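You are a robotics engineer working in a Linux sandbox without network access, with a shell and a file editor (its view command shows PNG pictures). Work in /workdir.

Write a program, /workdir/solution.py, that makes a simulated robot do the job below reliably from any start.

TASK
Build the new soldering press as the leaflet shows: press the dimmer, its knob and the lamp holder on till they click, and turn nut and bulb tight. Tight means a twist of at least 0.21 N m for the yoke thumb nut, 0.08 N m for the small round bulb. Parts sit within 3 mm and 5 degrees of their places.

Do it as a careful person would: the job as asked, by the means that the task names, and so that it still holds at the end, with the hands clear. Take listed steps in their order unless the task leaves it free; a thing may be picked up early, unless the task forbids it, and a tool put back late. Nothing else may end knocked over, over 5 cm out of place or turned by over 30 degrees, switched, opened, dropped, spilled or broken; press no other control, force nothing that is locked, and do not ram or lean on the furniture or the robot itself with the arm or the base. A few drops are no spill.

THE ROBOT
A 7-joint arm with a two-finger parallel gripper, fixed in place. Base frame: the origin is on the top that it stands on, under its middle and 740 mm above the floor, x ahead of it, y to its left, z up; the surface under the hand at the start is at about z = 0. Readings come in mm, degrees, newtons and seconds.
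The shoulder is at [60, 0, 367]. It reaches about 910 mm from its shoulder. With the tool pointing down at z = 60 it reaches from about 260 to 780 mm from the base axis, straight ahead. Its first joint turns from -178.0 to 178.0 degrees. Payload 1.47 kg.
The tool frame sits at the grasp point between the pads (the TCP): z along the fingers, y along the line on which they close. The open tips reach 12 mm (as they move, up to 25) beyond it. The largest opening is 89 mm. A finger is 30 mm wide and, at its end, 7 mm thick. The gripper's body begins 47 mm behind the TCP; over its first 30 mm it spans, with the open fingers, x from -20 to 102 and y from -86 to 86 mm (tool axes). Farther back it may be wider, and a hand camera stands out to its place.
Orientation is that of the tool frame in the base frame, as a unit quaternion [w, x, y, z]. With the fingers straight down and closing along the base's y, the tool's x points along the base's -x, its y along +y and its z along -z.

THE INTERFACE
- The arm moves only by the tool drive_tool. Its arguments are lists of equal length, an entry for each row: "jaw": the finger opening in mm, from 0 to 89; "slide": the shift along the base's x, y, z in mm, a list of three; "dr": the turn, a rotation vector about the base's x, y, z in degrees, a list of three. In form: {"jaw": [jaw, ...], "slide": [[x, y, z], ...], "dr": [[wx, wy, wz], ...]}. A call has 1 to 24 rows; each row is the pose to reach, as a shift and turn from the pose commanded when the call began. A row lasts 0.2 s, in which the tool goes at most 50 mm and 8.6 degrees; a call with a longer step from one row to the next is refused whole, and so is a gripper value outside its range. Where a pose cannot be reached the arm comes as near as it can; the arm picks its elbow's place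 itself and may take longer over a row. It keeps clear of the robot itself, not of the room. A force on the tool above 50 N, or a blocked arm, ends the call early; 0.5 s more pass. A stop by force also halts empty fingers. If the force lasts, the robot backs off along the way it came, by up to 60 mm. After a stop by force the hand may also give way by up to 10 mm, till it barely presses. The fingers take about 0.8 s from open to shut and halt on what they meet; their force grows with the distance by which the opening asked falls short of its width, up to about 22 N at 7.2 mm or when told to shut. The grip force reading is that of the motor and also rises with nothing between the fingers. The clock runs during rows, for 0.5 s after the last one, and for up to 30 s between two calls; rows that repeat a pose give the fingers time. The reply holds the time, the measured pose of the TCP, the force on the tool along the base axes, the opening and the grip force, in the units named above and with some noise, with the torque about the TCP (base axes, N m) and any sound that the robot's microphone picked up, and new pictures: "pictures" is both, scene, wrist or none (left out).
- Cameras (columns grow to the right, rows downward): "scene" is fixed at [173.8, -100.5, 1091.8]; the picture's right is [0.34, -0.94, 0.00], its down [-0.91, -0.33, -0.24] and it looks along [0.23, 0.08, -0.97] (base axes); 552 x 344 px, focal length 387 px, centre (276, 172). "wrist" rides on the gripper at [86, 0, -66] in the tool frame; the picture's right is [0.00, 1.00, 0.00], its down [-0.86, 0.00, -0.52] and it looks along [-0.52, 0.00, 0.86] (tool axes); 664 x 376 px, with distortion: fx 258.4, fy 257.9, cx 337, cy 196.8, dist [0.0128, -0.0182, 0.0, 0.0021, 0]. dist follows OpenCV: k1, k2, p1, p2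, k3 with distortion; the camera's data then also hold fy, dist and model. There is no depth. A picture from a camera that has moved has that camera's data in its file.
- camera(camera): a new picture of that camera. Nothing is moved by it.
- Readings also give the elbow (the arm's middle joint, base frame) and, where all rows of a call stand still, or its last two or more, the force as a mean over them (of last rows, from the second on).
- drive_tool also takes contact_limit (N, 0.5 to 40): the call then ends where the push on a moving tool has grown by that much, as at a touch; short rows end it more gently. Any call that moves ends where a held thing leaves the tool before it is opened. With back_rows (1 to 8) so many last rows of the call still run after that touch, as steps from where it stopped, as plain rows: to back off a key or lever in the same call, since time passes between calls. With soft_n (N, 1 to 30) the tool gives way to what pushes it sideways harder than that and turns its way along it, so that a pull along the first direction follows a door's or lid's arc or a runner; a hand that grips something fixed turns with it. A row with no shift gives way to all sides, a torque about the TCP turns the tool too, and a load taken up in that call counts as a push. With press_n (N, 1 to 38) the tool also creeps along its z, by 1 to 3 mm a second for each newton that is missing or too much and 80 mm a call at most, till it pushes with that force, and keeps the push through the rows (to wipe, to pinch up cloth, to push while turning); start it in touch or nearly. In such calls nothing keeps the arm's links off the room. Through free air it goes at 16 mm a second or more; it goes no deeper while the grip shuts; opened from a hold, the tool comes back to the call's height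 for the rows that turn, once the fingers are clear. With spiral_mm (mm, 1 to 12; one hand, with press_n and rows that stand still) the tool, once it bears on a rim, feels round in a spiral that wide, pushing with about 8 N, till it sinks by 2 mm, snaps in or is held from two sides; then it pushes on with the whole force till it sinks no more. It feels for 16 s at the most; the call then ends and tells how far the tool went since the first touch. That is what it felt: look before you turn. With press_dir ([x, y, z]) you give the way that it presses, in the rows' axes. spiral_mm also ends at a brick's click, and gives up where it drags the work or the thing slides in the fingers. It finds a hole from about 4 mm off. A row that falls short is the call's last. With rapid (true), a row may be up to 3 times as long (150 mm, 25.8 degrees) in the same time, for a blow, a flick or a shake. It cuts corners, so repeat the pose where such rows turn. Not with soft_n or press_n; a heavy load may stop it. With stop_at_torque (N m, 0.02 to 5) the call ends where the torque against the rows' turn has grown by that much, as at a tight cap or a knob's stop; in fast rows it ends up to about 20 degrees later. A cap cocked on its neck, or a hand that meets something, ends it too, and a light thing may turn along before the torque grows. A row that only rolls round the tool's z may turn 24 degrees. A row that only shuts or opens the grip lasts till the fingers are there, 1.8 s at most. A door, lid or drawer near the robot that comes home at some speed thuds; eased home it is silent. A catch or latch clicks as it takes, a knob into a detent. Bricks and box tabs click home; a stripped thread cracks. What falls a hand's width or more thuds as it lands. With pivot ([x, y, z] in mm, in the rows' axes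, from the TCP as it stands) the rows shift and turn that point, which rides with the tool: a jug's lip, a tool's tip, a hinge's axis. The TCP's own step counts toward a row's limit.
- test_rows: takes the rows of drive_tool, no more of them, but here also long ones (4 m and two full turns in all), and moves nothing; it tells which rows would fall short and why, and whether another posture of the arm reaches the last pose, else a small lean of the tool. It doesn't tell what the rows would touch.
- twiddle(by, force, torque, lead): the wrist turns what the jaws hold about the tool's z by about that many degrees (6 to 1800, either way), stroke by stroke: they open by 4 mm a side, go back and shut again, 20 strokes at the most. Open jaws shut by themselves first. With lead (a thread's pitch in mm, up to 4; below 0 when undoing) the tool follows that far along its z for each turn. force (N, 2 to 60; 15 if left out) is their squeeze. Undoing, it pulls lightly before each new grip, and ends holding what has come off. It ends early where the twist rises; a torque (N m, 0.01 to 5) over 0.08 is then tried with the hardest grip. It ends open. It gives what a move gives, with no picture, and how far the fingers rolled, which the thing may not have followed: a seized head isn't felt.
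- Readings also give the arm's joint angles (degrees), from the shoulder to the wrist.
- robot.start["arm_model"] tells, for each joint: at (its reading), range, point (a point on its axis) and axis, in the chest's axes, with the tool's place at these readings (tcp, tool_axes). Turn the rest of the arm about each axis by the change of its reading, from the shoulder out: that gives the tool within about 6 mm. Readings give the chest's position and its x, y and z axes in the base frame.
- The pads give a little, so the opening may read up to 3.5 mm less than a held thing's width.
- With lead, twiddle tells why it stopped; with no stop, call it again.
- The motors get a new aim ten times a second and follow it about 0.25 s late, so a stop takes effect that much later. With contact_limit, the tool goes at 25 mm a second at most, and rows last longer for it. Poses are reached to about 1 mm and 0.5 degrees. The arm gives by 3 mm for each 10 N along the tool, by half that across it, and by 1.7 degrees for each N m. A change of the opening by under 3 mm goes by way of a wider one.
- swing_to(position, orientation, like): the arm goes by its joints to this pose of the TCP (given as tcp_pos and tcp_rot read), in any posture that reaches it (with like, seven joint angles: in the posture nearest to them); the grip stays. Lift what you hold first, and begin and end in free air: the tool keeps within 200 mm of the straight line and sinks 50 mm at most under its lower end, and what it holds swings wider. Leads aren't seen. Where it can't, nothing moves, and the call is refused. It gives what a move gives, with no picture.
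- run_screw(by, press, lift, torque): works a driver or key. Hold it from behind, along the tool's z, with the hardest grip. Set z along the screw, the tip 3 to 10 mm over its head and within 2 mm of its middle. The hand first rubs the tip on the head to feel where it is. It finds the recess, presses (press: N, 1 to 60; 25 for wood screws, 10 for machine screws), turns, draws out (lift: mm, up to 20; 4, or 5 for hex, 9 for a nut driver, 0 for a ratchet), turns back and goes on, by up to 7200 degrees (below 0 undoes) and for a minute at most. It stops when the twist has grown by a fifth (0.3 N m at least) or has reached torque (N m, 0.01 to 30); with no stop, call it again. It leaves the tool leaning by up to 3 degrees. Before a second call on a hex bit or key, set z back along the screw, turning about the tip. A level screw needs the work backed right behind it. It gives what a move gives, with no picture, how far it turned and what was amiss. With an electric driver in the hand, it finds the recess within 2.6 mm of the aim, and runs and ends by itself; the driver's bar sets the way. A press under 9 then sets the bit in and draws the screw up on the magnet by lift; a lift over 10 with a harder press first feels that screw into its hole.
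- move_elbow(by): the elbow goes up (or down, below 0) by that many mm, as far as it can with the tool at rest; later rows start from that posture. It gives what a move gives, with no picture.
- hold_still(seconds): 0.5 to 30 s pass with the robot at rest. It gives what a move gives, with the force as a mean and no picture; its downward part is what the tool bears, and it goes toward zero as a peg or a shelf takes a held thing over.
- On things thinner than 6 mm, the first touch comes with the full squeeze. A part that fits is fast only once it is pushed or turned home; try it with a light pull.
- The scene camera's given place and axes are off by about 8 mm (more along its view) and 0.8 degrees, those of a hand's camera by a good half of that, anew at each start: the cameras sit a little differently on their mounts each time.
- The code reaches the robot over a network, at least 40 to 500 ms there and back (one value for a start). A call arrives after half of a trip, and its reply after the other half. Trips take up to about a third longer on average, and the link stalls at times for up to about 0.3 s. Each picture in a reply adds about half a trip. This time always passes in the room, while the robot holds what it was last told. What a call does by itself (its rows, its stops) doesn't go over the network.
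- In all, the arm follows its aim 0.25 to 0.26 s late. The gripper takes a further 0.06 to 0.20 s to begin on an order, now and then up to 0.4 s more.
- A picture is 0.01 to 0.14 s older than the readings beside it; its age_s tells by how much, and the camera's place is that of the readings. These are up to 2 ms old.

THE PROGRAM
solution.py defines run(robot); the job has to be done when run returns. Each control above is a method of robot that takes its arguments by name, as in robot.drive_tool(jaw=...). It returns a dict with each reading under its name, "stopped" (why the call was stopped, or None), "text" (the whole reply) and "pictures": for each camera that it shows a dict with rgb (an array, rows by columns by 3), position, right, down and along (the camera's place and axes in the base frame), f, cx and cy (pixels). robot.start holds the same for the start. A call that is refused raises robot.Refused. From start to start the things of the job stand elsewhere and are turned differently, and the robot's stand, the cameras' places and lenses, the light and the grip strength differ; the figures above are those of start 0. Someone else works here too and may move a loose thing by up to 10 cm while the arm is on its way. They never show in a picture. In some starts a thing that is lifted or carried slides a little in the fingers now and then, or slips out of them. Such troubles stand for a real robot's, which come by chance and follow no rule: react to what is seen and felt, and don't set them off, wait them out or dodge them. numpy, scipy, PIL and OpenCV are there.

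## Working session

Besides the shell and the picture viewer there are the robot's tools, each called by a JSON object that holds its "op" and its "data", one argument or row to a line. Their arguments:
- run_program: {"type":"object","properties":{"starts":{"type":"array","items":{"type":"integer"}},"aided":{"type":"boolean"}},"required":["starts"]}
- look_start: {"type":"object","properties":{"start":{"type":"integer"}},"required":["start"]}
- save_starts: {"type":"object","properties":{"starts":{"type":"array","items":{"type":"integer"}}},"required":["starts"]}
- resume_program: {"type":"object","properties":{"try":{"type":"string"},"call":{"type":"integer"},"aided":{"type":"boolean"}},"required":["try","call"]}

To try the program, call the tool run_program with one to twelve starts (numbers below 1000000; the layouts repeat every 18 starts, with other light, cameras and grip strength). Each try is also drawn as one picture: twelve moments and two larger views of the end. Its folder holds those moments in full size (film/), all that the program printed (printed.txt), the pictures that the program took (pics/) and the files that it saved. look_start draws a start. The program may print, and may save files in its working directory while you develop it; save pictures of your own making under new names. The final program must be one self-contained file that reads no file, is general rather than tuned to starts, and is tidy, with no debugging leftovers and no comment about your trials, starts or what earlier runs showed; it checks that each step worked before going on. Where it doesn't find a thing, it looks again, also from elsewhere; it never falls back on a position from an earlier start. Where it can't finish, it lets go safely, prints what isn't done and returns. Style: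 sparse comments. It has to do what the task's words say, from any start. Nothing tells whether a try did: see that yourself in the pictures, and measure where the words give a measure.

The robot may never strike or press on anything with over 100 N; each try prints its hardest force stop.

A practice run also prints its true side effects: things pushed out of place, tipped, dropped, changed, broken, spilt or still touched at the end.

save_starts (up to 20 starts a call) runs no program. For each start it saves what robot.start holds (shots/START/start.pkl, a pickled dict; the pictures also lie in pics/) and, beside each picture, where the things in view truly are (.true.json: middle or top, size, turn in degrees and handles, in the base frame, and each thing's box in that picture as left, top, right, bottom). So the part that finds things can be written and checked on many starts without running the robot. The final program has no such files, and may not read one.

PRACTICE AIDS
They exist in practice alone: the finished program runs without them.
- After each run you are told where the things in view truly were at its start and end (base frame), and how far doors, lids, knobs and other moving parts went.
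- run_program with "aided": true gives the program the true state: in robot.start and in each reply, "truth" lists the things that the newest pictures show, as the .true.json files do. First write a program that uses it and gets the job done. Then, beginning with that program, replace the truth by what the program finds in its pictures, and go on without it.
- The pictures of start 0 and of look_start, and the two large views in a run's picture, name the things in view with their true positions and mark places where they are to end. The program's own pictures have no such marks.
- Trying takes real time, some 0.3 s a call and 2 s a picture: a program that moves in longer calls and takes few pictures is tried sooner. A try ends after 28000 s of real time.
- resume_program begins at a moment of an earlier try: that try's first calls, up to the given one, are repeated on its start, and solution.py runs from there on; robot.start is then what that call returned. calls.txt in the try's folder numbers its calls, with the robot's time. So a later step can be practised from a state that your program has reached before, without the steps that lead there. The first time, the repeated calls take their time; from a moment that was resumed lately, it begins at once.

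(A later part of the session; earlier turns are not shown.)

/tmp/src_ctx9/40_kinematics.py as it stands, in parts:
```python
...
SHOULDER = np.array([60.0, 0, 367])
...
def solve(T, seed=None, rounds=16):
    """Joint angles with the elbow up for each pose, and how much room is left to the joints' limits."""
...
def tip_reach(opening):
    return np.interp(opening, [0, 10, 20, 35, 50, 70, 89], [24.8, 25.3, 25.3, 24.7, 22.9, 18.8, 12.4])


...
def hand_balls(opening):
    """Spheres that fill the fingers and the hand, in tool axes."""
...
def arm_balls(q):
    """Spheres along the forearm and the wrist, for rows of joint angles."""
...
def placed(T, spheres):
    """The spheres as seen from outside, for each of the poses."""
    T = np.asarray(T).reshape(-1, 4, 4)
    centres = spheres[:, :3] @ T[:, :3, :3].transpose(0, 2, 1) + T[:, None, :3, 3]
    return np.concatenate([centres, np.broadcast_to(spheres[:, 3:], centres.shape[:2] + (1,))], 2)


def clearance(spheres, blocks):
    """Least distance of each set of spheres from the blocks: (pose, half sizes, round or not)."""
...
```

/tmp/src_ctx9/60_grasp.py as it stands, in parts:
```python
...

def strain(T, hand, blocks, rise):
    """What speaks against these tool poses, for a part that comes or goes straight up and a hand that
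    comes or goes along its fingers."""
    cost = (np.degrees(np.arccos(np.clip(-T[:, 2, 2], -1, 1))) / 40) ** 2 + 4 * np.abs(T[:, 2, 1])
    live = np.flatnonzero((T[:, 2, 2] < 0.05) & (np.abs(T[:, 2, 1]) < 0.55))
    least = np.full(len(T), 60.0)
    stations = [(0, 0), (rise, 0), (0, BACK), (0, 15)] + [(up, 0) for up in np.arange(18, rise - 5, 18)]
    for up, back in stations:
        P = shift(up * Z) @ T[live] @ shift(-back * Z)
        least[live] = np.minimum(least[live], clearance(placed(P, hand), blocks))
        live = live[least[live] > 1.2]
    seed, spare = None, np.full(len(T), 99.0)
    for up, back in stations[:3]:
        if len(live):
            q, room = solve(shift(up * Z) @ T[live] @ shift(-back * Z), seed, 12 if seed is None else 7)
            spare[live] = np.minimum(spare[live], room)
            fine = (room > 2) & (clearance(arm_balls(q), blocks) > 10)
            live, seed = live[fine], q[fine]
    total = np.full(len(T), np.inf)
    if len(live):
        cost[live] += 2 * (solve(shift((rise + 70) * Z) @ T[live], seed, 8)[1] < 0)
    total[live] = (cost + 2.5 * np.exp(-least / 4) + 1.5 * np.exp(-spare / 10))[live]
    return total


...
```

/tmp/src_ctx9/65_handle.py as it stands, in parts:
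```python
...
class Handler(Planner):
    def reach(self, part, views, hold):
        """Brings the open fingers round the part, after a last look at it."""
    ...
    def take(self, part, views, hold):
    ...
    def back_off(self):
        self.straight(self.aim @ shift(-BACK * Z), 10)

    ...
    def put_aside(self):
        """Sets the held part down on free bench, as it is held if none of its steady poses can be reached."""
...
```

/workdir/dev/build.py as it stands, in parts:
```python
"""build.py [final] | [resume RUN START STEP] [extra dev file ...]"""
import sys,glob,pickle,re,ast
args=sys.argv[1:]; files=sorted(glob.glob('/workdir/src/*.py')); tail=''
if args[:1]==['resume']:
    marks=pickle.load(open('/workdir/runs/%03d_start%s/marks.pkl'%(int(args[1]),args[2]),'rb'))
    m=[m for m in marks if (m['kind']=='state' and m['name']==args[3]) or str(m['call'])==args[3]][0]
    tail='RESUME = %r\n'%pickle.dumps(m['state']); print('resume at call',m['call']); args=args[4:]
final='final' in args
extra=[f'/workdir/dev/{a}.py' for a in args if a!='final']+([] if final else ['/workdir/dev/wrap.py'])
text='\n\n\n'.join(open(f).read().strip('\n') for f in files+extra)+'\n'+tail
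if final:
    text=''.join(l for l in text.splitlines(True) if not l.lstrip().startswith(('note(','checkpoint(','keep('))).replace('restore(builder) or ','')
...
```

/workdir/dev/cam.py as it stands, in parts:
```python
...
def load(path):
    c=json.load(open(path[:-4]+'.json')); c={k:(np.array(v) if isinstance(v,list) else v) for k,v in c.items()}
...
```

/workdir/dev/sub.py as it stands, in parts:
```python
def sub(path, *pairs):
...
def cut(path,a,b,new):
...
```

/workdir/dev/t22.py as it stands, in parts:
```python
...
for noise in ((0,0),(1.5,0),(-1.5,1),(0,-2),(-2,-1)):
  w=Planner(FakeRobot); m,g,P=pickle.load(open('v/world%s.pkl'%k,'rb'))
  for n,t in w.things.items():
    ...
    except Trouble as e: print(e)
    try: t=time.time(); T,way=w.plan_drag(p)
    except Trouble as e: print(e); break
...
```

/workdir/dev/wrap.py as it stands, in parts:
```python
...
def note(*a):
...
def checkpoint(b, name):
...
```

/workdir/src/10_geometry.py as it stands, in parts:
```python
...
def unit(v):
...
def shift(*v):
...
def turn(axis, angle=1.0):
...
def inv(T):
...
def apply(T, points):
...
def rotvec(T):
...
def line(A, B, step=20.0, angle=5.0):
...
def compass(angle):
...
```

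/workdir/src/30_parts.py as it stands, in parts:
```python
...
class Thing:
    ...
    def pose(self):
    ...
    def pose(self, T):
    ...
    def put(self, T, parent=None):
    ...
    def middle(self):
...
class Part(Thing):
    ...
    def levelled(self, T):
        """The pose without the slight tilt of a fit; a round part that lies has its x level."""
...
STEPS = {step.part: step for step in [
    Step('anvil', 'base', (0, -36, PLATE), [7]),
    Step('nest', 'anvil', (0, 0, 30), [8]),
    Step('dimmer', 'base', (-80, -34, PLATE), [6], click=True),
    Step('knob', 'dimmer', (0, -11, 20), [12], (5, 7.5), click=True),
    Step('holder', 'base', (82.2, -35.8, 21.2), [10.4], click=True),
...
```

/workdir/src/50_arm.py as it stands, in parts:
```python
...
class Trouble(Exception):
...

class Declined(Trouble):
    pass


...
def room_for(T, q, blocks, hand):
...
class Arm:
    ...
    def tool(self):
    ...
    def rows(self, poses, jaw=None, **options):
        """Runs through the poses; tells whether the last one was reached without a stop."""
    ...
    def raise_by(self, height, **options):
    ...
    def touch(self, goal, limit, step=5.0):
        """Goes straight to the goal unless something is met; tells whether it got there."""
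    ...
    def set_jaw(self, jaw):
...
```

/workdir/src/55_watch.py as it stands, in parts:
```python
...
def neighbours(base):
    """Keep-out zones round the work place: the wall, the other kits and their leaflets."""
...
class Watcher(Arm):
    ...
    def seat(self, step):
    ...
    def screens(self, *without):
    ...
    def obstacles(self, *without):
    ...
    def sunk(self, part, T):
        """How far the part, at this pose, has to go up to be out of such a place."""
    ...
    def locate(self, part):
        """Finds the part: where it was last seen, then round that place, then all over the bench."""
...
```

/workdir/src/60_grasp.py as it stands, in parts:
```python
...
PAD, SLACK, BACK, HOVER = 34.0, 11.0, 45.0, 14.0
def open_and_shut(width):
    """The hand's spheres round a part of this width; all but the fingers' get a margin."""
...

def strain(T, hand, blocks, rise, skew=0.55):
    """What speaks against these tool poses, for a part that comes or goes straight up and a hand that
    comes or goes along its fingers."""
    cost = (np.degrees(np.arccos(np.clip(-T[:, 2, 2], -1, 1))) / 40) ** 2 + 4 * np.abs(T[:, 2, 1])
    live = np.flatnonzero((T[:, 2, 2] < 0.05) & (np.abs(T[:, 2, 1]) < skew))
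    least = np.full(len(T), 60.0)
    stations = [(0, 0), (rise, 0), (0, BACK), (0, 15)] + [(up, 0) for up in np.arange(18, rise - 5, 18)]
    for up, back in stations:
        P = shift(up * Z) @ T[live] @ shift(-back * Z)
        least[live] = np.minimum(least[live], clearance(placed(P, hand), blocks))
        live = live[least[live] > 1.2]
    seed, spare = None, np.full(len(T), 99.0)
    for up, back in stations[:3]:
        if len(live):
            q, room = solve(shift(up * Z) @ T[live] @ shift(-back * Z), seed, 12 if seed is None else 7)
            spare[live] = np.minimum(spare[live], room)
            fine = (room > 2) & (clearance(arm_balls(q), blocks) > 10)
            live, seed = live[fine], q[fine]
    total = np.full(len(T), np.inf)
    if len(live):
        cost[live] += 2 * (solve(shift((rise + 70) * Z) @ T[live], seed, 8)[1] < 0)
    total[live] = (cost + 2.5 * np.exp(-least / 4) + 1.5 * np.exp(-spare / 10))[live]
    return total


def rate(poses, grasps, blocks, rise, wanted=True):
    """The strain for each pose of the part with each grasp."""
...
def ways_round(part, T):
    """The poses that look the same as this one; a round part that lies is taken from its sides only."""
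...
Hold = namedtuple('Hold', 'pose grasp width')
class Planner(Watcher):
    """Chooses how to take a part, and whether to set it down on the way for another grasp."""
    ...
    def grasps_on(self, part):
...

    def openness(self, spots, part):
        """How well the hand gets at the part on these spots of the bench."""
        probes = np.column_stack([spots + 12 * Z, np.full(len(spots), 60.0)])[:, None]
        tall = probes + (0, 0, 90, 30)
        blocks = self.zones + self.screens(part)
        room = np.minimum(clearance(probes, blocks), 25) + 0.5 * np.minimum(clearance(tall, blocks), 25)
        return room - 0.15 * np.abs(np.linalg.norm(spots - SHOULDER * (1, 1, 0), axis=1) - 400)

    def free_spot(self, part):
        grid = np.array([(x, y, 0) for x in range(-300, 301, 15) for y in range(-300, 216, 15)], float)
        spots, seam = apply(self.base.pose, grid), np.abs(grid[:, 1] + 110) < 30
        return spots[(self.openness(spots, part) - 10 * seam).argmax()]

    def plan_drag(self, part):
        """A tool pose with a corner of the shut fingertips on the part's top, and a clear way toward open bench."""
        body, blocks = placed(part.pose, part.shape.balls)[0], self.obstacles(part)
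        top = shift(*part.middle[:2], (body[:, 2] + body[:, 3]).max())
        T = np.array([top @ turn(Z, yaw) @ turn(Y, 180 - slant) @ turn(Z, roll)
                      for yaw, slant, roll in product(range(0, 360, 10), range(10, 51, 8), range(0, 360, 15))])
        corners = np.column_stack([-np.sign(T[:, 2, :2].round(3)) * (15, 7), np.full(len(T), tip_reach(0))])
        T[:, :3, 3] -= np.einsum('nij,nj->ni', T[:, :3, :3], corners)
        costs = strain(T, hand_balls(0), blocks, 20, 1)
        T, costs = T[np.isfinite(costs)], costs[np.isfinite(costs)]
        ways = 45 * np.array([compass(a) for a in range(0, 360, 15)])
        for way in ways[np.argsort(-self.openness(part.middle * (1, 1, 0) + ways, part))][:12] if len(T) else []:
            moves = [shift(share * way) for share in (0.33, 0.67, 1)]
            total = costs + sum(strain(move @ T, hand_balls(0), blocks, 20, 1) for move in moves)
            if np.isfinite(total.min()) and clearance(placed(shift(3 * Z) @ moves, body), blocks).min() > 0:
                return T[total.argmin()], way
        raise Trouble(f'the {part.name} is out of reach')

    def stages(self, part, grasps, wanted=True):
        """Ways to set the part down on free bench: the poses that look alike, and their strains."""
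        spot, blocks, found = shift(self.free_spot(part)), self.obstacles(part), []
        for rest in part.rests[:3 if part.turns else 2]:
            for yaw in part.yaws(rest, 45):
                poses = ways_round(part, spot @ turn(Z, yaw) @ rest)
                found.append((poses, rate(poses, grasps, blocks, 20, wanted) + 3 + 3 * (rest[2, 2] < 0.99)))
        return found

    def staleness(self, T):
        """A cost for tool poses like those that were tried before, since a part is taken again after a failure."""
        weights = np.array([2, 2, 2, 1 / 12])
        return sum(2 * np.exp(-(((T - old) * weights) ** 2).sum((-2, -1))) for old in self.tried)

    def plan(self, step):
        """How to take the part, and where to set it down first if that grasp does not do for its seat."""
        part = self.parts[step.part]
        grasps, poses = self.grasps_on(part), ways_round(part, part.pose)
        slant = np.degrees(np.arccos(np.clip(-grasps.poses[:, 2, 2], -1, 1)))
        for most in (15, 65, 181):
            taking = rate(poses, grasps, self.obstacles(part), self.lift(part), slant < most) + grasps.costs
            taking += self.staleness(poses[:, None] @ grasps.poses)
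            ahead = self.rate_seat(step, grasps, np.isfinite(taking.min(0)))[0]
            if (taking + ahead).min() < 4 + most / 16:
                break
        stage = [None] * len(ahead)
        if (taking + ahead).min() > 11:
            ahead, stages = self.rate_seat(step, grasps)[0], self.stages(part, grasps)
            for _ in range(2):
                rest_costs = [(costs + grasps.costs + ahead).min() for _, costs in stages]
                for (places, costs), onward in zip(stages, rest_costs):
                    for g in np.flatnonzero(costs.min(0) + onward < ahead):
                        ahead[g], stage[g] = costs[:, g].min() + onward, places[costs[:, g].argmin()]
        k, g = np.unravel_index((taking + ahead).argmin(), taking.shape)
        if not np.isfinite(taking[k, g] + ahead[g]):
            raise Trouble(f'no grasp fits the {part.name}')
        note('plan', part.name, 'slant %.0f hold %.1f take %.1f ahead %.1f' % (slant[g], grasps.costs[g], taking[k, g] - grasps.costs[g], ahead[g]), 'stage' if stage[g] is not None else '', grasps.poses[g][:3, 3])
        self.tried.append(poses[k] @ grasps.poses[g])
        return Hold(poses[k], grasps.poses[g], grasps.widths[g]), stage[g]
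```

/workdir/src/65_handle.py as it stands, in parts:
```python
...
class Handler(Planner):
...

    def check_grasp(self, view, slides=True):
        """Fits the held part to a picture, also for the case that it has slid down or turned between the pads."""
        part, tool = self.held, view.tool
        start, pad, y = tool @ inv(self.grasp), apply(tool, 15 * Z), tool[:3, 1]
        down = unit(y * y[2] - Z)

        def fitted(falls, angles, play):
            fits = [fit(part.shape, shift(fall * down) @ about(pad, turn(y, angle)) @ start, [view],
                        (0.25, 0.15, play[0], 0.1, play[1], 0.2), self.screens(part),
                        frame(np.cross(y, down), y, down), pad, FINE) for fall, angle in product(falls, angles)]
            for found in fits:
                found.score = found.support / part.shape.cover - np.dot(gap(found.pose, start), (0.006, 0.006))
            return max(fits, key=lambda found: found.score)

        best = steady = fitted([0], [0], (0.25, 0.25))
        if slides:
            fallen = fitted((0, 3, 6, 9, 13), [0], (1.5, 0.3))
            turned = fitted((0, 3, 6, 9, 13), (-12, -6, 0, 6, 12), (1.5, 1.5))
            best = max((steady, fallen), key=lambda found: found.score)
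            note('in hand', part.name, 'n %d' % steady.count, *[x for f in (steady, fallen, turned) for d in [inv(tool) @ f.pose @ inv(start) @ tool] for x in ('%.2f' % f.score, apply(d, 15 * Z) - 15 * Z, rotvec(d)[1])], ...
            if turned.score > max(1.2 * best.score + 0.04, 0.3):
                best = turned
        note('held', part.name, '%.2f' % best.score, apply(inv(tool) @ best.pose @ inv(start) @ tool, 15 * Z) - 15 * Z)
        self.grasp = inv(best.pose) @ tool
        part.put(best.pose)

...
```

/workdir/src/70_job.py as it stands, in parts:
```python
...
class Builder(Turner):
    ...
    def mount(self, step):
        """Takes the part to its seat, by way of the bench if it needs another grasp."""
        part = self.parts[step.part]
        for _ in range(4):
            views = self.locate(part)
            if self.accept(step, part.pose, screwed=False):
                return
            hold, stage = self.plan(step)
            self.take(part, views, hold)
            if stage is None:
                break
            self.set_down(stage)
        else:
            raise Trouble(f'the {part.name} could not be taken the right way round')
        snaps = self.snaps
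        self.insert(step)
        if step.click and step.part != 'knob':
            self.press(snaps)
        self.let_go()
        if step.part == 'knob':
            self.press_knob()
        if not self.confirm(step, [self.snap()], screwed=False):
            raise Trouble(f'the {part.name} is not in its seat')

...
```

```bash
cd /workdir; ls -R runs/029_start5 | head -20; cat dev/lib.py; cat dev/sum.sh dev/show.sh
```

```text
runs/029_start5:
pics

runs/029_start5/pics:
000_scene.json
000_scene.png
000_wrist.json
000_wrist.png
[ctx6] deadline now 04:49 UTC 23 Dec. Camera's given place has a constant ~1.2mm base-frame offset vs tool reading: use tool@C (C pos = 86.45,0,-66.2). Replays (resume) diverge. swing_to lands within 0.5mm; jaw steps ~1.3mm
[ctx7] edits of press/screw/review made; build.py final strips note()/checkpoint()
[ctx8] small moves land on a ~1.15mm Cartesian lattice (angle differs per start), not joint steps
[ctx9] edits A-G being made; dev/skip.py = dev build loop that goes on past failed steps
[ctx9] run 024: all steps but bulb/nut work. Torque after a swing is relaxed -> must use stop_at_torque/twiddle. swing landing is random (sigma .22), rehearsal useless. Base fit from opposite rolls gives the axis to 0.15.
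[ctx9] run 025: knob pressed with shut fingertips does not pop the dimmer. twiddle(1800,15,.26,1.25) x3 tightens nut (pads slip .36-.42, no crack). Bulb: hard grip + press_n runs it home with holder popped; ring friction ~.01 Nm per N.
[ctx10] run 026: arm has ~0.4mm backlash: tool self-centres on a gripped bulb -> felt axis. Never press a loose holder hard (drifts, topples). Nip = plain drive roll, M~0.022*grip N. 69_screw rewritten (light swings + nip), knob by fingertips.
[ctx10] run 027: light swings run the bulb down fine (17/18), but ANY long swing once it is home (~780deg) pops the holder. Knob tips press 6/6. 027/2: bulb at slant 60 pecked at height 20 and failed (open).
import sys,glob,pickle,time,json,os
for _f in sorted(glob.glob('/workdir/src/*.py')): exec(compile(open(_f).read(),_f,'exec'))
np.set_printoptions(precision=2,suppress=True,linewidth=170)
def rundir(run): return '/workdir/runs/%03d_start%d'%run
def load_log(run):
    log=pickle.load(open(rundir(run)+'/log.pkl','rb'))
    for n,kw,r in log:
        if isinstance(r,dict):
            for p in (r.get('pictures') or {}).values(): p['rgb']=cv2.imdecode(p['rgb'],-1)
    return log
def log_views(log,mount):
    out=[]; last=None
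    for i,(n,kw,r) in enumerate(log):
        if not isinstance(r,dict): continue
        if 'tcp_pos' in r: last=r
        if 'wrist' in (r.get('pictures') or {}):
            v=View(r['pictures']['wrist'],mount,tool_pose(last),last['opening']); v.call=i; out.append(v)
    return out
def gam(im,g=.7): return (255*(im/255.)**g).astype(np.uint8)
def draw(view,items,size=400,screens=(),span=None,text=None,centre=None):
    P=[view.visible(s,T,screens)[0] for s,T in items]; U=view.project(np.vstack(P))
    if not len(U) and centre is None: return np.zeros((size,size,3),np.uint8)
    c=(U.max(0)+U.min(0))/2 if centre is None else view.project(centre); k=size/(span or ((U.max(0)-U.min(0)).max()+16))
    M=np.array([[k,0,size/2-k*c[0]],[0,k,size/2-k*c[1]]])
    im=cv2.warpAffine(gam(view.rgb),M,(size,size),flags=cv2.INTER_CUBIC)
    for u in U@M[:,:2].T+M[:,2]: cv2.circle(im,tuple(int(a*8) for a in u),7,(0,255,255),-1,cv2.LINE_AA,3)
    if text: cv2.putText(im,text,(3,14),0,.45,(255,255,0),1)
    return im
def overlay(view,items,text=None,k=1):
    im=cv2.resize(gam(view.rgb),None,fx=k,fy=k,interpolation=cv2.INTER_CUBIC)
    for s,T in items:
        for u in view.project(view.visible(s,T)[0]): cv2.circle(im,tuple(int(((a+.5)*k-.5)*8) for a in u),5,(0,255,255),-1,cv2.LINE_AA,3)
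    if text: cv2.putText(im,text,(5,20),0,.7,(255,255,0),2)
    return im
def sheet(ims,name='v/a.png',n=4):
    ims=list(ims)
    while len(ims)%n: ims.append(ims[0]*0)
    cv2.imwrite('/workdir/'+name,np.vstack([np.hstack(ims[k:k+n]) for k in range(0,len(ims),n)])[:,:,::-1])
SURVEYS=[(8,s) for s in range(11)]+[(9,12),(9,14),(9,17)]
def survey(run):
    log=load_log(run); B,mount=pickle.load(open(rundir(run)+'/cal.pkl','rb'))
    lens=Lens(); lens.mount=mount; V=log_views(log,lens)[1:]; truth={}; lens.gain=(YELLOW/np.median(np.vstack([v.colours(base_shape(),B)[0] for v in V]),0)).astype(np.float32)
    for n,kw,r in log:
        if isinstance(r,dict):
            for t in r.get('truth') or []:
                truth.setdefault((t['name'],round(t['centre'][0]/8),round(t['centre'][1]/8)),t)
    return V,B,list(truth.values())
def mosaic(V,T,xr,yr,z=0,cell=2,grid=100,screens=()):
    g=np.stack(np.broadcast_arrays(np.arange(*xr,cell),np.arange(yr[1],yr[0],-cell)[:,None],float(z)),-1); P=apply(T,g)
    acc=0;W=1e-9
    for v in V:
        u=v.project(P).astype(np.float32); w=cv2.remap(v.open_sight(screens),u,None,1)*np.maximum(unit(v.eye-P)[...,2],0)**30
        acc=acc+v.sample(v.rgb,u)*w[...,None]; W=W+w
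    im=gam(acc/W[...,None])
    for x in range(-1000,1001,grid):
        i=int((x-xr[0])/cell); j=int((yr[1]-x)/cell)
        cv2.line(im,(i,0),(i,8),(0,0,255)); cv2.putText(im,str(x),(i-10,20),0,.35,(0,0,255)); cv2.line(im,(0,j),(8,j),(0,0,255)); cv2.putText(im,str(x),(10,j+4),0,.35,(0,0,255))
        for y in range(-1000,1001,grid): cv2.circle(im,(i,int((yr[1]-y)/cell)),1,(0,0,255),-1)
    return im
NAMES={'pegged anvil':'anvil','plug nest':'nest','dimmer unit':'dimmer','heat knob':'knob','yoke thumb nut':'nut','pine carriage':'carriage','top yoke':'yoke','heat guard':'guard','plug-in lamp holder':'holder','small round bulb':'bulb','guide rod':'rod','nylon spacer':'spacer','return spring':'spring','press iron':'iron'}
def truth_pose(t):
    n=NAMES[t['name']]
    return shift(t['centre'])@turn(Z,t['yaw'])@shift(0,{'carriage':28,'yoke':-23.5}.get(n,0),-t['size'][2]/2)
exec('def fitdims'+open('/workdir/dev/measure.py').read().split('def fitdims')[1])
def side(v,T,w,z0,z1,k=4,step=10):
    P,axis=T[:3,3],T[:3,2]
    d=unit(P+axis*(z0+z1)/2-v.eye); u=unit(np.cross(d,axis))
    g=np.stack(np.meshgrid(np.arange(-w,w,1/k),np.arange(z1,z0,-1/k)),-1); Q=P+g[...,:1]*u+g[...,1:]*axis
    im=gam(v.sample(v.rgb,v.project(Q)),.6)
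    for z in range(int(np.ceil(z0/step))*step,int(z1),step):
        y=int((z1-z)*k); cv2.line(im,(0,y),(8,y),(0,255,255),1); cv2.putText(im,str(z),(10,y+4),0,.35,(0,255,255),1)
    for x in range(-20,21,5): cv2.line(im,(int((x+w)*k),0),(int((x+w)*k),12 if x%10==0 else 6),(0,255,255),1)
    return im
def note(*a): pass
def keep(*a,**k): pass
class FakeRobot:
    start=dict(tcp_rot=[0,0,1,0],tcp_pos=[400,0,300],ft_force=[0,0,0])
class Run:
    """A logged run: r.view(call), r.world(call) -> Builder as it was when that picture was taken."""
    def __init__(s,n,start):
        s.log=load_log((n,start)); s.marks=pickle.load(open(rundir((n,start))+'/marks.pkl','rb')); s.start=start
        s.states={m['call']:m['state'] for m in s.marks if m['kind']=='picture'}
        s.lens=Lens(); last=s.states[max(s.states)]; s.lens.mount,s.lens.gain=last['mount'],last['gain']
        s.views={v.call:v for v in log_views(s.log,s.lens)}
        for v in s.views.values(): s.lens.compare(v.given[:3,3],v.tool)
        s.fix=np.eye(4) if 'drift' in last else s.lens.drift
    def world(s,call):
        st=s.states[min(c for c in s.states if c>=call)] if call<=max(s.states) else s.states[max(s.states)]; b=Builder(FakeRobot); b.lens=s.lens
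        b.zones,b.aim,b.jaw,b.done,b.width,b.grasp=(st[k] for k in('zones','aim','jaw','done','width','grasp')); b.held=b.things.get(st['held'])
        for n,(p,T) in st['things'].items(): b.things[n].parent,b.things[n].local=b.things.get(p),(T if p or T is None else s.fix@T)
        b.reading=[r for n,k,r in s.log[:call+1] if isinstance(r,dict) and 'tcp_pos' in r][-1]
        return b
    def truth(s,call,name):
        return [t for t in s.log[call][2].get('truth') or [] if NAMES.get(t['name'])==name.split()[-1]]
    def calls(s,a,b):
        for i in range(a,b):
            n,kw,r=s.log[i]
            k={x:(y if x not in('slide','dr','jaw') else np.round(y[-1],1)) for x,y in kw.items()}
            if not isinstance(r,dict): print(i,n,k,r); continue
            if 'tcp_pos' not in r: print(i,n); continue
            print(i,n,len(kw.get('jaw',[])),*['%s=%s'%x for x in k.items() if x[0] not in('position','orientation','like')],'->',r['t'],r['tcp_pos'],r.get('mean force') or r['ft_force'],r['opening'],r.get('heard',''),(r['stopped'] or '')[:40])
#!/bin/bash
# sum.sh RUN : troubles, pops, thuds, step times
for d in runs/$(printf %03d $1)_start*; do echo "--- $d"; python3 - $d/notes.txt <<'P'
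import sys,re
L=open(sys.argv[1]).read().splitlines(); out=[]; cur=None; pecks=0; t0=0; pops=0; ev=[]
def flush(t):
    if cur: out.append('%s %ds%s%s'%(cur,t-t0,' p%d'%pecks if pecks>4 else '',' POP%d'%pops if pops else ''))
t=0
for l in L:
    m=re.match(r'(\d+)/(\d+)s (.*)',l)
    if not m: ev.append('   [%d] '%t+l[:150]); continue
    t=int(m[2]); s=m[3]
    if s.startswith('====='): flush(t); cur=s[6:]; t0=t; pecks=pops=0
    elif s.startswith('  at'): pecks+=1
    elif s.startswith('HEARD'):
        pops+=s.count('pop')
        if re.search('thud|crack|click',s): ev.append('   '+cur+' '+l[:120])
    elif s.startswith('STOP') and 'twist at' not in s: ev.append('   '+str(cur)+' '+l[:120])
    elif s.startswith(('ends','drag')): ev.append('   '+l[:120])
flush(t); print(', '.join(out)); print('\n'.join(ev))
P
done
#!/bin/bash
# show.sh RUN START [grep -v pattern]
sed -E "s/[\"']stopped in row [0-9]*: the force on the tool changed[^]]*/TOUCH/; s/'mean force: [^']*',? ?//; s/stopped in row [0-9]*: //; s/; the commanded pose is now the measured one//; s/the tool went since the first touch/went/; s/np.float64//g" runs/$(printf %03d $1)_start$2/notes.txt | grep -v "${3:-XXXX}" | cut -c1-${4:-190}
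```

View /workdir/runs/029_start5/pics/000_scene.png

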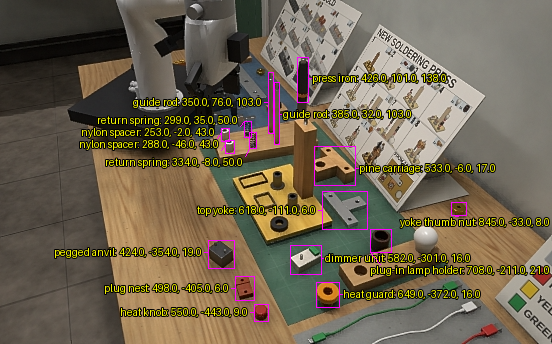

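```bash
cd /workdir; cat > dev/t23.py <<'E'
exec(open('dev/lib.py').read())
k,name=5,'nut'
w=Planner(FakeRobot); m,g,P=pickle.load(open('v/world%s.pkl'%k,'rb'))
for n,t in w.things.items():
    if P[n] is not None: t.put(t.levelled(P[n]) if n in w.parts else P[n])
for st in list(STEPS.values())[:14]: w.parts[st.part].put(w.seat(st),w.things[st.parent])
w.zones=neighbours(w.base.pose); p=w.parts[name]; L=inv(w.leaflet.pose)
print('nut',p.middle,apply(L,p.middle),'shoulder in leaflet',apply(L,SHOULDER),'leaflet yaw',rotvec(w.leaflet.pose))
blocks=w.obstacles(p); hand=hand_balls(0)
out=unit((p.middle-SHOULDER)*[1,1,0]); yaw0=np.degrees(np.arctan2(out[1],out[0]))
G=list(product(range(-60,61,3),range(30,81,4),range(0,360,10)))
R=np.array([turn(Z,yaw0+a)@turn(Y,180-b)@turn(Z,c) for a,b,c in G])
corners=np.column_stack([-np.sign(R[:,2,:2].round(3))*(15,7),np.full(len(R),tip_reach(0))])
R[:,:3,3]-=np.einsum('nij,nj->ni',R[:,:3,:3],corners)
G=np.array(G)
for off in ((0,0),(-6,0),(-10,0),(0,-8),(-6,-6)):
    T=shift(*(p.middle[:2]+off[0]*out[:2]+off[1]*np.cross(Z,out)[:2]),16)@R
    h=clearance(placed(T,hand),blocks); ok=np.flatnonzero(h>2)
    q,room=solve(T[ok]); a=clearance(arm_balls(q),blocks)
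    s=np.minimum(np.minimum(h[ok],a),room*2)
    print(off,len(ok),(room>0).sum())
    for i in np.argsort(-s)[:6]: print('  ',G[ok[i]],'hand %.1f arm %.1f room %.1f'%(h[ok[i]],a[i],room[i]),q[i])
E
python dev/t23.py
```

```text
nut [845.52 -33.42   7.27] [249.47 129.86   7.67] shoulder in leaflet [-291.33 -440.86  367.37] leaflet yaw [ -0.     0.   -48.98]
(0, 0) 489 158
   [ 51  50 230] hand 10.9 arm 10.3 room 8.6 [-19.26  85.68  20.5   40.63  40.65  41.59 -47.93]
   [ 51  46 230] hand 9.5 arm 16.6 room 6.3 [-17.16  85.81  17.58  38.28  37.23  42.58 -42.38]
   [ 51  50 240] hand 9.3 arm 8.2 room 6.4 [-18.9   86.85  19.94  38.41  40.64  42.59 -37.41]
   [ 51  46 240] hand 7.7 arm 14.1 room 3.8 [-16.85  87.16  17.09  35.8   37.14  43.69 -31.83]
   [ 48  50 230] hand 6.3 arm 12.0 room 15.1 [-20.88  83.02  23.59  47.06  39.83  35.65 -47.84]
   [ 51  50 250] hand 8.4 arm 5.8 room 4.2 [-18.58  88.05  19.45  36.24  40.61  43.55 -26.94]
(-6, 0) 347 171
   [ 54  50 230] hand 9.5 arm 10.4 room 6.5 [-19.17  86.43  19.14  38.52  40.94  45.54 -49.29]
   [ 54  46 230] hand 9.1 arm 16.3 room 4.5 [-17.28  86.46  16.72  36.53  37.46  46.14 -44.19]
   [ 51  50 240] hand 9.0 arm 11.5 room 12.1 [-20.46  84.07  21.46  44.14  40.69  40.27 -39.3 ]
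   [ 51  50 250] hand 8.0 arm 9.7 room 10.6 [-20.22  84.93  21.02  42.56  40.73  41.02 -29.02]
   [ 54  50 240] hand 13.1 arm 7.8 room 3.8 [-18.76  87.88  18.6   35.83  40.84  46.69 -38.61]
   [ 57  54 280] hand 7.8 arm 7.6 room 16.1 [-23.34  83.13  23.22  48.11  44.03  44.7   -8.61]
(-10, 0) 322 190
   [ 54  46 240] hand 11.1 arm 17.0 room 6.8 [-17.93  85.39  17.11  38.75  37.61  45.35 -35.09]
   [ 54  50 240] hand 11.9 arm 10.9 room 8.4 [-19.82  85.59  19.53  40.37  41.04  44.93 -40.1 ]
   [ 51  50 240] hand 9.5 arm 13.0 room 15.3 [-21.45  82.61  22.45  47.27  40.59  38.95 -40.3 ]
   [ 54  46 250] hand 9.6 arm 14.5 room 4.6 [-17.7   86.61  16.74  36.57  37.51  46.3  -24.65]
   [ 60  50 280] hand 8.9 arm 14.6 room 12.8 [-20.9   83.16  19.04  44.8   41.46  48.44  -5.22]
   [ 54  50 250] hand 11.9 arm 8.7 room 6.3 [-19.53  86.73  19.09  38.3   40.97  45.83 -29.65]
(0, -8) 805 308
   [ 48  46 230] hand 12.6 arm 18.2 room 11.9 [-18.7   83.26  19.39  43.87  37.02  37.93 -42.15]
   [ 48  50 230] hand 13.8 arm 11.5 room 13.9 [-21.13  83.45  22.94  45.93  40.07  36.78 -47.92]
   [ 48  42 230] hand 10.9 arm 24.3 room 8.6 [-16.38  83.89  16.13  40.6   33.36  39.9  -36.08]
   [ 48  46 240] hand 10.8 arm 16.4 room 10.2 [-18.48  84.17  18.95  42.17  37.02  38.75 -31.85]
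   [ 51  46 220] hand 10.7 arm 17.2 room 7.2 [-17.84  85.24  17.66  39.2   37.33  42.65 -52.94]
   [ 51  50 220] hand 10.3 arm 11.3 room 9.4 [-19.94  85.19  20.53  41.39  40.73  41.76 -58.42]
(-6, -6) 561 274
   [ 51  46 240] hand 12.8 arm 17.2 room 9.3 [-18.55  84.32  18.13  41.31  37.47  41.87 -33.9 ]
   [ 51  46 250] hand 11.5 arm 15.2 room 7.6 [-18.37  85.3   17.78  39.57  37.42  42.67 -23.6 ]
   [ 60  50 280] hand 11.3 arm 12.1 room 8.0 [-20.3   85.53  18.03  40.02  41.21  50.72  -3.95]
   [ 51  50 240] hand 14.6 arm 11.1 room 11.1 [-20.66  84.5   21.01  43.12  40.78  41.16 -39.27]
   [ 51  46 260] hand 10.9 arm 13.0 room 6.1 [-18.26  86.19  17.49  38.05  37.38  43.35 -13.39]
   [ 48  50 240] hand 10.7 arm 12.0 room 17.1 [-22.33  82.14  24.2   49.13  39.79  35.34 -39.01]
```

```bash
cd /workdir; cat > /tmp/p.py <<'E'
exec(open('/workdir/dev/sub.py').read())
cut('/workdir/src/60_grasp.py','    def plan_drag(self, part):','    def stages(self','''    def plan_drag(self, part):
        """A tool pose with a corner of the shut fingertips on the part's top, and a clear way toward open bench."""
        body, blocks = placed(part.pose, part.shape.balls)[0], self.obstacles(part)
        x, y, _ = part.middle - SHOULDER
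        top = shift(*part.middle[:2], (body[:, 2] + body[:, 3]).max()) @ turn(Z, np.degrees(np.arctan2(y, x)))
        T = np.array([top @ turn(Z, yaw) @ turn(Y, 180 - slant) @ turn(Z, roll)
                      for yaw, slant, roll in product(range(-75, 76, 3), range(14, 59, 4), range(5, 360, 10))])
        corners = np.column_stack([-np.sign(T[:, 2, :2]) * (15, 7), np.full(len(T), tip_reach(0))])
        T[:, :3, 3] -= np.einsum('nij,nj->ni', T[:, :3, :3], corners)

        def room(poses):
            q, spare = solve(poses)
            return np.minimum(room_for(poses, q, blocks, hand_balls(0)), 2 * spare + 4)

        T = T[clearance(placed(T, hand_balls(0)), blocks) > 5]
        least = np.minimum(room(T), room(T @ shift(-BACK * Z))) if len(T) else np.zeros(0)
        T, least = (values[np.argsort(-least)[:60]] for values in (T, least))
        ways = 50 * np.array([compass(a) for a in range(0, 360, 10)])
        for way in ways[np.argsort(-self.openness(part.middle * (1, 1, 0) + ways, part))][:18] if len(T) else []:
            moves = [shift(share * way) for share in (0.25, 0.5, 0.75, 1)]
            total = np.min([least, room(moves[-1] @ T @ shift(-BACK * Z))] + [room(move @ T) for move in moves], 0)
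            if total.max() > 5 and clearance(placed(shift(3 * Z) @ moves, body), blocks).min() > 0:
                return T[total.argmax()], way
        raise Trouble(f'the {part.name} is out of reach')

''')
sub('/workdir/src/60_grasp.py',('def strain(T, hand, blocks, rise, skew=0.55):','def strain(T, hand, blocks, rise):'),('(np.abs(T[:, 2, 1]) < skew))','(np.abs(T[:, 2, 1]) < 0.55))'))
E
cat dev/sub.py; python /tmp/p.py; time python dev/t22.py
```

```text
def sub(path, *pairs):
    path='/workdir/'+path; s=open(path).read()
    for a,b in pairs:
        assert s.count(a)==1,(path,a,s.count(a))
        s=s.replace(a,b)
    open(path,'w').write(s)
def cut(path,a,b,new):
    path='/workdir/'+path; s=open(path).read(); i=s.index(a); j=s.index(b,i) if b else len(s)
    open(path,'w').write(s[:i]+new+s[j:])
no grasp fits the nut
the nut is out of reach
no grasp fits the nut
the nut is out of reach
no grasp fits the nut
the nut is out of reach
no grasp fits the nut
the nut is out of reach
no grasp fits the nut
the nut is out of reachTraceback (most recent call last):
  File "/tmp/p.py", line 2, in <module>
    cut('/workdir/src/60_grasp.py','    def plan_drag(self, part):','    def stages(self','''    def plan_drag(self, part):
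    ~~~^^^^^^^^^^^^^^^^^^^^^^^^^^^^^^^^^^^^^^^^^^^^^^^^^^^^^^^^^^^^^^^^^^^^^^^^^^^^^^^^^^^^^^^^^^^^^^^^^^^^^^^^^^^^^^^^^^^^
            """A tool pose with a corner of the shut fingertips on the part's top, and a clear way toward open bench."""
            ^^^^^^^^^^^^^^^^^^^^^^^^^^^^^^^^^^^^^^^^^^^^^^^^^^^^^^^^^^^^^^^^^^^^^^^^^^^^^^^^^^^^^^^^^^^^^^^^^^^^^^^^^^^^
    ...<22 lines>...
    
    
    ''')
    ^^^^
  File "<string>", line 8, in cut
FileNotFoundError: [Errno 2] No such file or directory: '/workdir//workdir/src/60_grasp.py'

real	0m29.991s
user	0m32.562s
sys	0m1.086s
```

```bash
cd /workdir; sed -i "s#'/workdir/src#'src#" /tmp/p.py; python /tmp/p.py; time python dev/t22.py
```

```text
no grasp fits the nut
6.3s [ 37.72 -32.82  -0.  ] [-0.06  0.76 -0.64] [0.67 0.51 0.54] [15.71] [5.14] [11.97]
no grasp fits the nut
8.0s [ 42.85 -25.77  -0.  ] [ 0.18  0.59 -0.79] [ 0.98 -0.09  0.16] [24.18] [15.76] [16.38]
no grasp fits the nut
10.6s [-7.8  49.39  0.  ] [ 0.28  0.49 -0.83] [ 0.83 -0.55 -0.05] [24.31] [15.74] [16.69]
no grasp fits the nut
9.3s [ 31.45 -38.87  -0.  ] [ 0.33  0.52 -0.79] [ 0.45 -0.82 -0.35] [7.63] [15.66] [25.48]
no grasp fits the nut
5.7s [ 37.72 -32.82  -0.  ] [-0.06  0.76 -0.64] [0.67 0.51 0.54] [14.59] [6.13] [11.62]
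no grasp fits the nut
9.5s [ 42.85 -25.77  -0.  ] [ 0.18  0.59 -0.79] [0.96 0.05 0.26] [23.42] [15.72] [18.34]
no grasp fits the nut
10.8s [-16.26  47.28   0.  ] [ 0.19  0.59 -0.79] [ 0.76 -0.59 -0.26] [19.4] [15.72] [17.87]
no grasp fits the nut
10.4s [ 31.45 -38.87  -0.  ] [ 0.21  0.58 -0.79] [ 0.74 -0.63 -0.26] [8.52] [15.72] [23.21]
no grasp fits the nut
5.4s [ 31.45 -38.87  -0.  ] [-0.1   0.76 -0.64] [0.76 0.47 0.44] [8.86] [8.83] [9.66]
no grasp fits the nut
7.4s [ 46.67 -17.94   0.  ] [-0.01  0.67 -0.74] [ 1.   -0.05 -0.06] [27.44] [15.8] [15.83]
no grasp fits the nut
10.1s [-7.8  49.39  0.  ] [ 0.15  0.6  -0.79] [ 0.95 -0.31 -0.05] [22.42] [15.77] [16.21]
no grasp fits the nut
9.0s [ 31.45 -38.87  -0.  ] [ 0.3   0.54 -0.79] [ 0.49 -0.79 -0.35] [8.64] [15.66] [25.8]
no grasp fits the nut
6.2s [ 37.72 -32.82  -0.  ] [-0.06  0.76 -0.64] [0.67 0.51 0.54] [15.64] [6.48] [11.82]
no grasp fits the nut
6.1s [ 42.85 -25.77  -0.  ] [ 0.18  0.59 -0.79] [ 0.98 -0.09  0.16] [24.05] [15.76] [16.1]
no grasp fits the nut
9.2s [-7.8  49.39  0.  ] [ 0.28  0.49 -0.83] [ 0.83 -0.56 -0.05] [24.11] [15.74] [16.42]
no grasp fits the nut
9.3s [ 31.45 -38.87  -0.  ] [ 0.36  0.5  -0.79] [ 0.4  -0.84 -0.35] [8.46] [14.83] [26.4]
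no grasp fits the nut
5.6s [ 37.72 -32.82  -0.  ] [-0.06  0.76 -0.64] [0.79 0.43 0.44] [15.59] [6.13] [11.15]
no grasp fits the nut
7.2s [ 46.67 -17.94   0.  ] [ 0.18  0.59 -0.79] [0.96 0.05 0.26] [25.41] [15.72] [16.38]
no grasp fits the nut
9.7s [-16.26  47.28   0.  ] [ 0.18  0.59 -0.79] [ 0.93 -0.36 -0.05] [19.17] [15.77] [16.44]
no grasp fits the nut
9.1s [ 31.45 -38.87  -0.  ] [ 0.3   0.54 -0.79] [ 0.5  -0.79 -0.35] [7.74] [15.61] [26.51]
real	3m50.039s
user	4m13.819s
sys	0m12.792s
```

```bash
cd /workdir; cat > dev/t24.py <<'E'
exec(open('dev/lib.py').read())
k,name=5,'nut'
w=Planner(FakeRobot); m,g,P=pickle.load(open('v/world%s.pkl'%k,'rb'))
for n,t in w.things.items():
    if P[n] is not None: t.put(t.levelled(P[n]) if n in w.parts else P[n])
for st in list(STEPS.values())[:14]: w.parts[st.part].put(w.seat(st),w.things[st.parent])
w.zones=neighbours(w.base.pose); p=w.parts[name]; L=w.leaflet.pose
print('rack',apply(inv(L),w.rack.pose[:3,3]),rotvec(inv(L)@w.rack.pose),'base',apply(inv(L),w.base.pose[:3,3]),rotvec(inv(L)@w.base.pose))
g=w.grasps_on(p); blocks=w.obstacles(p); print(len(g.poses))
xs=range(230,351,20); print('    ',list(xs))
for y in range(130,-71,-20):
    row=[]
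    for x in xs:
        T=shift(apply(L,(x,y,0))*(1,1,0)); row.append((rate(ways_round(p,T),g,blocks,20)+g.costs).min())
    print(y,np.array(row), w.openness(apply(L,np.array([(x,y,0) for x in xs],float)),p))
E
time python dev/t24.py
```

```text
rack [345.74 -93.74   0.39] [   0.    0. -176.] base [  99.14 -236.07    0.39] [ 0. -0.  4.]
144
     [230, 250, 270, 290, 310, 330, 350]
130 [inf inf inf inf inf inf inf] [-129.03 -102.01  -74.42  -46.71  -34.37  -31.1   -34.18]
110 [inf inf inf inf inf inf inf] [-124.96  -98.85  -71.62  -44.11  -31.92  -27.05  -31.5 ]
90 [inf inf inf inf inf inf inf] [-119.56  -94.74  -68.15  -41.01  -29.05  -27.2   -31.42]
70 [ inf  inf  inf  inf 5.16  inf  inf] [-122.24  -95.49  -68.07  -51.61  -48.15  -52.3   -56.49]
50 [ inf  inf 4.84 4.83 4.78 5.34  inf] [-120.16  -93.45  -66.07  -68.25  -72.19  -76.28  -80.4 ]
30 [ inf 4.12 3.78 4.44  inf  inf  inf] [-113.34  -88.64  -73.65  -82.85  -94.61  -98.61 -102.62]
10 [4.36 3.33 3.64 3.82  inf  inf  inf] [-105.93  -82.31  -74.63  -94.24 -114.66 -118.69 -122.56]
-10 [3.04 3.12 3.45 3.68  inf  inf  inf] [ -90.86  -70.91  -66.76  -92.24 -116.31 -133.22 -135.69]
-30 [3.01 3.05 3.16 3.63  inf  inf  inf] [ -66.89  -52.34  -62.32  -88.88 -113.16 -131.53 -134.05]
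-50 [3.   3.02 3.07 3.23  inf  inf  inf] [ -39.04  -30.44  -58.82  -85.56 -110.06 -129.91 -132.46]
-70 [2.99 3.   3.03 3.1   inf  inf  inf] [  -9.9   -26.85  -55.37  -82.28 -107.   -128.34 -130.93]
real	0m42.000s
user	0m51.042s
sys	0m2.407s
```

```bash
cd /workdir; cat > /tmp/p.py <<'E'
exec(open('/workdir/dev/sub.py').read())
cut('src/60_grasp.py','    def openness(self','    def stages(self','''    def free_spot(self, part):
        grid = np.array([(x, y, 0) for x in range(-300, 301, 15) for y in range(-300, 216, 15)], float)
        spots, seam = apply(self.base.pose, grid), np.abs(grid[:, 1] + 110) < 30
        probes = np.column_stack([spots + 12 * Z, np.full(len(spots), 60.0)])[:, None]
        tall = probes + (0, 0, 90, 30)
        blocks = self.zones + self.screens(part)
        room = np.minimum(clearance(probes, blocks), 25) + 0.5 * np.minimum(clearance(tall, blocks), 25)
        far = np.abs(np.linalg.norm(spots - SHOULDER * (1, 1, 0), axis=1) - 400)
        return spots[(room - 0.15 * far - 10 * seam).argmax()]

    def plan_drag(self, part):
        """A pose with a corner of the shut fingertips just over the part, and a clear way toward the robot."""
        body, blocks, hand = placed(part.pose, part.shape.balls)[0], self.obstacles(part), open_and_shut(0)
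        x, y, _ = part.middle - SHOULDER
        bearing = np.degrees(np.arctan2(y, x))
        top = shift(*part.middle[:2], (body[:, 2] + body[:, 3]).max())
        T = np.array([top @ turn(Z, bearing + yaw) @ turn(Y, 180 - slant) @ turn(Z, roll)
                      for yaw, slant, roll in product(range(-75, 76, 3), range(14, 59, 4), range(5, 360, 10))])
        corners = np.column_stack([-np.sign(T[:, 2, :2]) * (15, 7), np.full(len(T), tip_reach(0))])
        T[:, :3, 3] -= np.einsum('nij,nj->ni', T[:, :3, :3], corners)
        T = T[clearance(placed(T, hand), blocks) > 0]

        def room(poses):
            q, spare = solve(poses)
            return np.minimum(room_for(poses, q, blocks, hand), 2 * spare)

        T = T[np.argsort(-room(T))[:80]] if len(T) else T
        above = shift(5 * Z) @ T
        for aside in sorted(range(-80, 81, 8), key=abs) if len(T) else []:
            way = -110 * compass(bearing + aside)
            moves = np.array([shift(share * way) for share in np.linspace(0, 1, 7)])
            if clearance(placed(shift(3 * Z) @ moves[1:], body), blocks).min() > 0:
                stations = [move @ T for move in moves] + [move @ above @ shift(-BACK * Z) for move in moves[::6]]
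                least = np.min([room(poses) for poses in stations], 0)
                if least.max() > 3:
                    return Hold(part.pose, inv(part.pose) @ above[least.argmax()], 0), way
        raise Trouble(f'the {part.name} is out of reach')

''')
sub('src/65_handle.py',('    def check_grasp(self','''    def drag(self, part, views):
        """Draws a part that no grasp gets at toward the robot, with a fingertip on its top."""
        hold, way = self.plan_drag(part)
        self.reach(part, views, hold)
        self.set_jaw(0)
        if not self.touch(shift(-14 * Z) @ self.aim, 2, 1.3):
            note('drag', way, self.tool[:3, 3] - (part.pose @ hold.grasp)[:3, 3], self.force)
            self.rows(line(self.aim, shift(way) @ self.aim, 5, 2), press_n=3, press_dir=[0, 0, -1])
            note('dragged', self.tool[:3, 3] - (part.pose @ hold.grasp)[:3, 3], self.force)
            part.pose = shift(way) @ part.pose
        self.raise_by(8)
        self.back_off()

    def check_grasp(self'''))
sub('src/50_arm.py',('class Declined(Trouble):','class Cramped(Trouble):\n    pass\n\n\nclass Declined(Trouble):'))
sub('src/60_grasp.py',('''            raise Trouble(f'no grasp fits the {part.name}')
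        note('plan\'''','''            raise Cramped(f'no grasp fits the {part.name}')
        note('plan\''''))
sub('src/70_job.py',('''            hold, stage = self.plan(step)
''','''            try:
                hold, stage = self.plan(step)
            except Cramped:
                if self.sunk(part, part.pose):
                    raise
                self.drag(part, views)
                continue
'''),('for _ in range(4):\n            views = self.locate','for _ in range(5):\n            views = self.locate'))
s=open('/workdir/dev/t22.py').read()
s=s.replace("T,way=w.plan_drag(p)","H,way=w.plan_drag(p); T=H.pose@H.grasp")
open('/workdir/dev/t22.py','w').write(s)
E
python /tmp/p.py; time python dev/t22.py
```

```text
no grasp fits the nut
7.9s [   8.71 -109.65   -0.  ] [-0.09  0.71 -0.69] [0.76 0.5  0.41] [6.38] [9.73] [19.12]
True planned
no grasp fits the nut
8.1s [   8.72 -109.65   -0.  ] [-0.09  0.71 -0.69] [0.76 0.5  0.41] [4.56] [9.9] [17.9]
True planned
no grasp fits the nut
9.5s [   8.84 -109.64   -0.  ] [-0.1   0.71 -0.69] [0.76 0.5  0.41] [8.05] [8.79] [20.29]
True planned
no grasp fits the nut
8.9s [   8.43 -109.68   -0.  ] [-0.09  0.71 -0.69] [0.76 0.5  0.41] [6.28] [11.42] [18.83]
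True planned
no grasp fits the nut
7.2s [   8.56 -109.67   -0.  ] [-0.09  0.71 -0.69] [0.76 0.5  0.41] [8.48] [10.46] [20.34]
True planned
real	0m58.924s
user	1m6.293s
sys	0m6.746s
```

```bash
cd /workdir; cat > dev/dragtest.py <<'E'
def _build(self):
    part, step = self.parts['nut'], STEPS['nut']
    checkpoint(self, 'nut')
    for k in range(4):
        try:
            views = self.locate(part)
            note('nut at', part.pose[:3, 3], part.pose[:3, 2] * 10)
            try:
                hold, stage = self.plan(step)
            except Cramped:
                self.drag(part, views)
                continue
            self.take(part, views, hold)
            self.put_aside()
            return
        except Trouble as trouble:
            print('TROUBLE', trouble)
Builder.build = _build
E
python dev/build.py dragtest
```

```text
2272 lines
```

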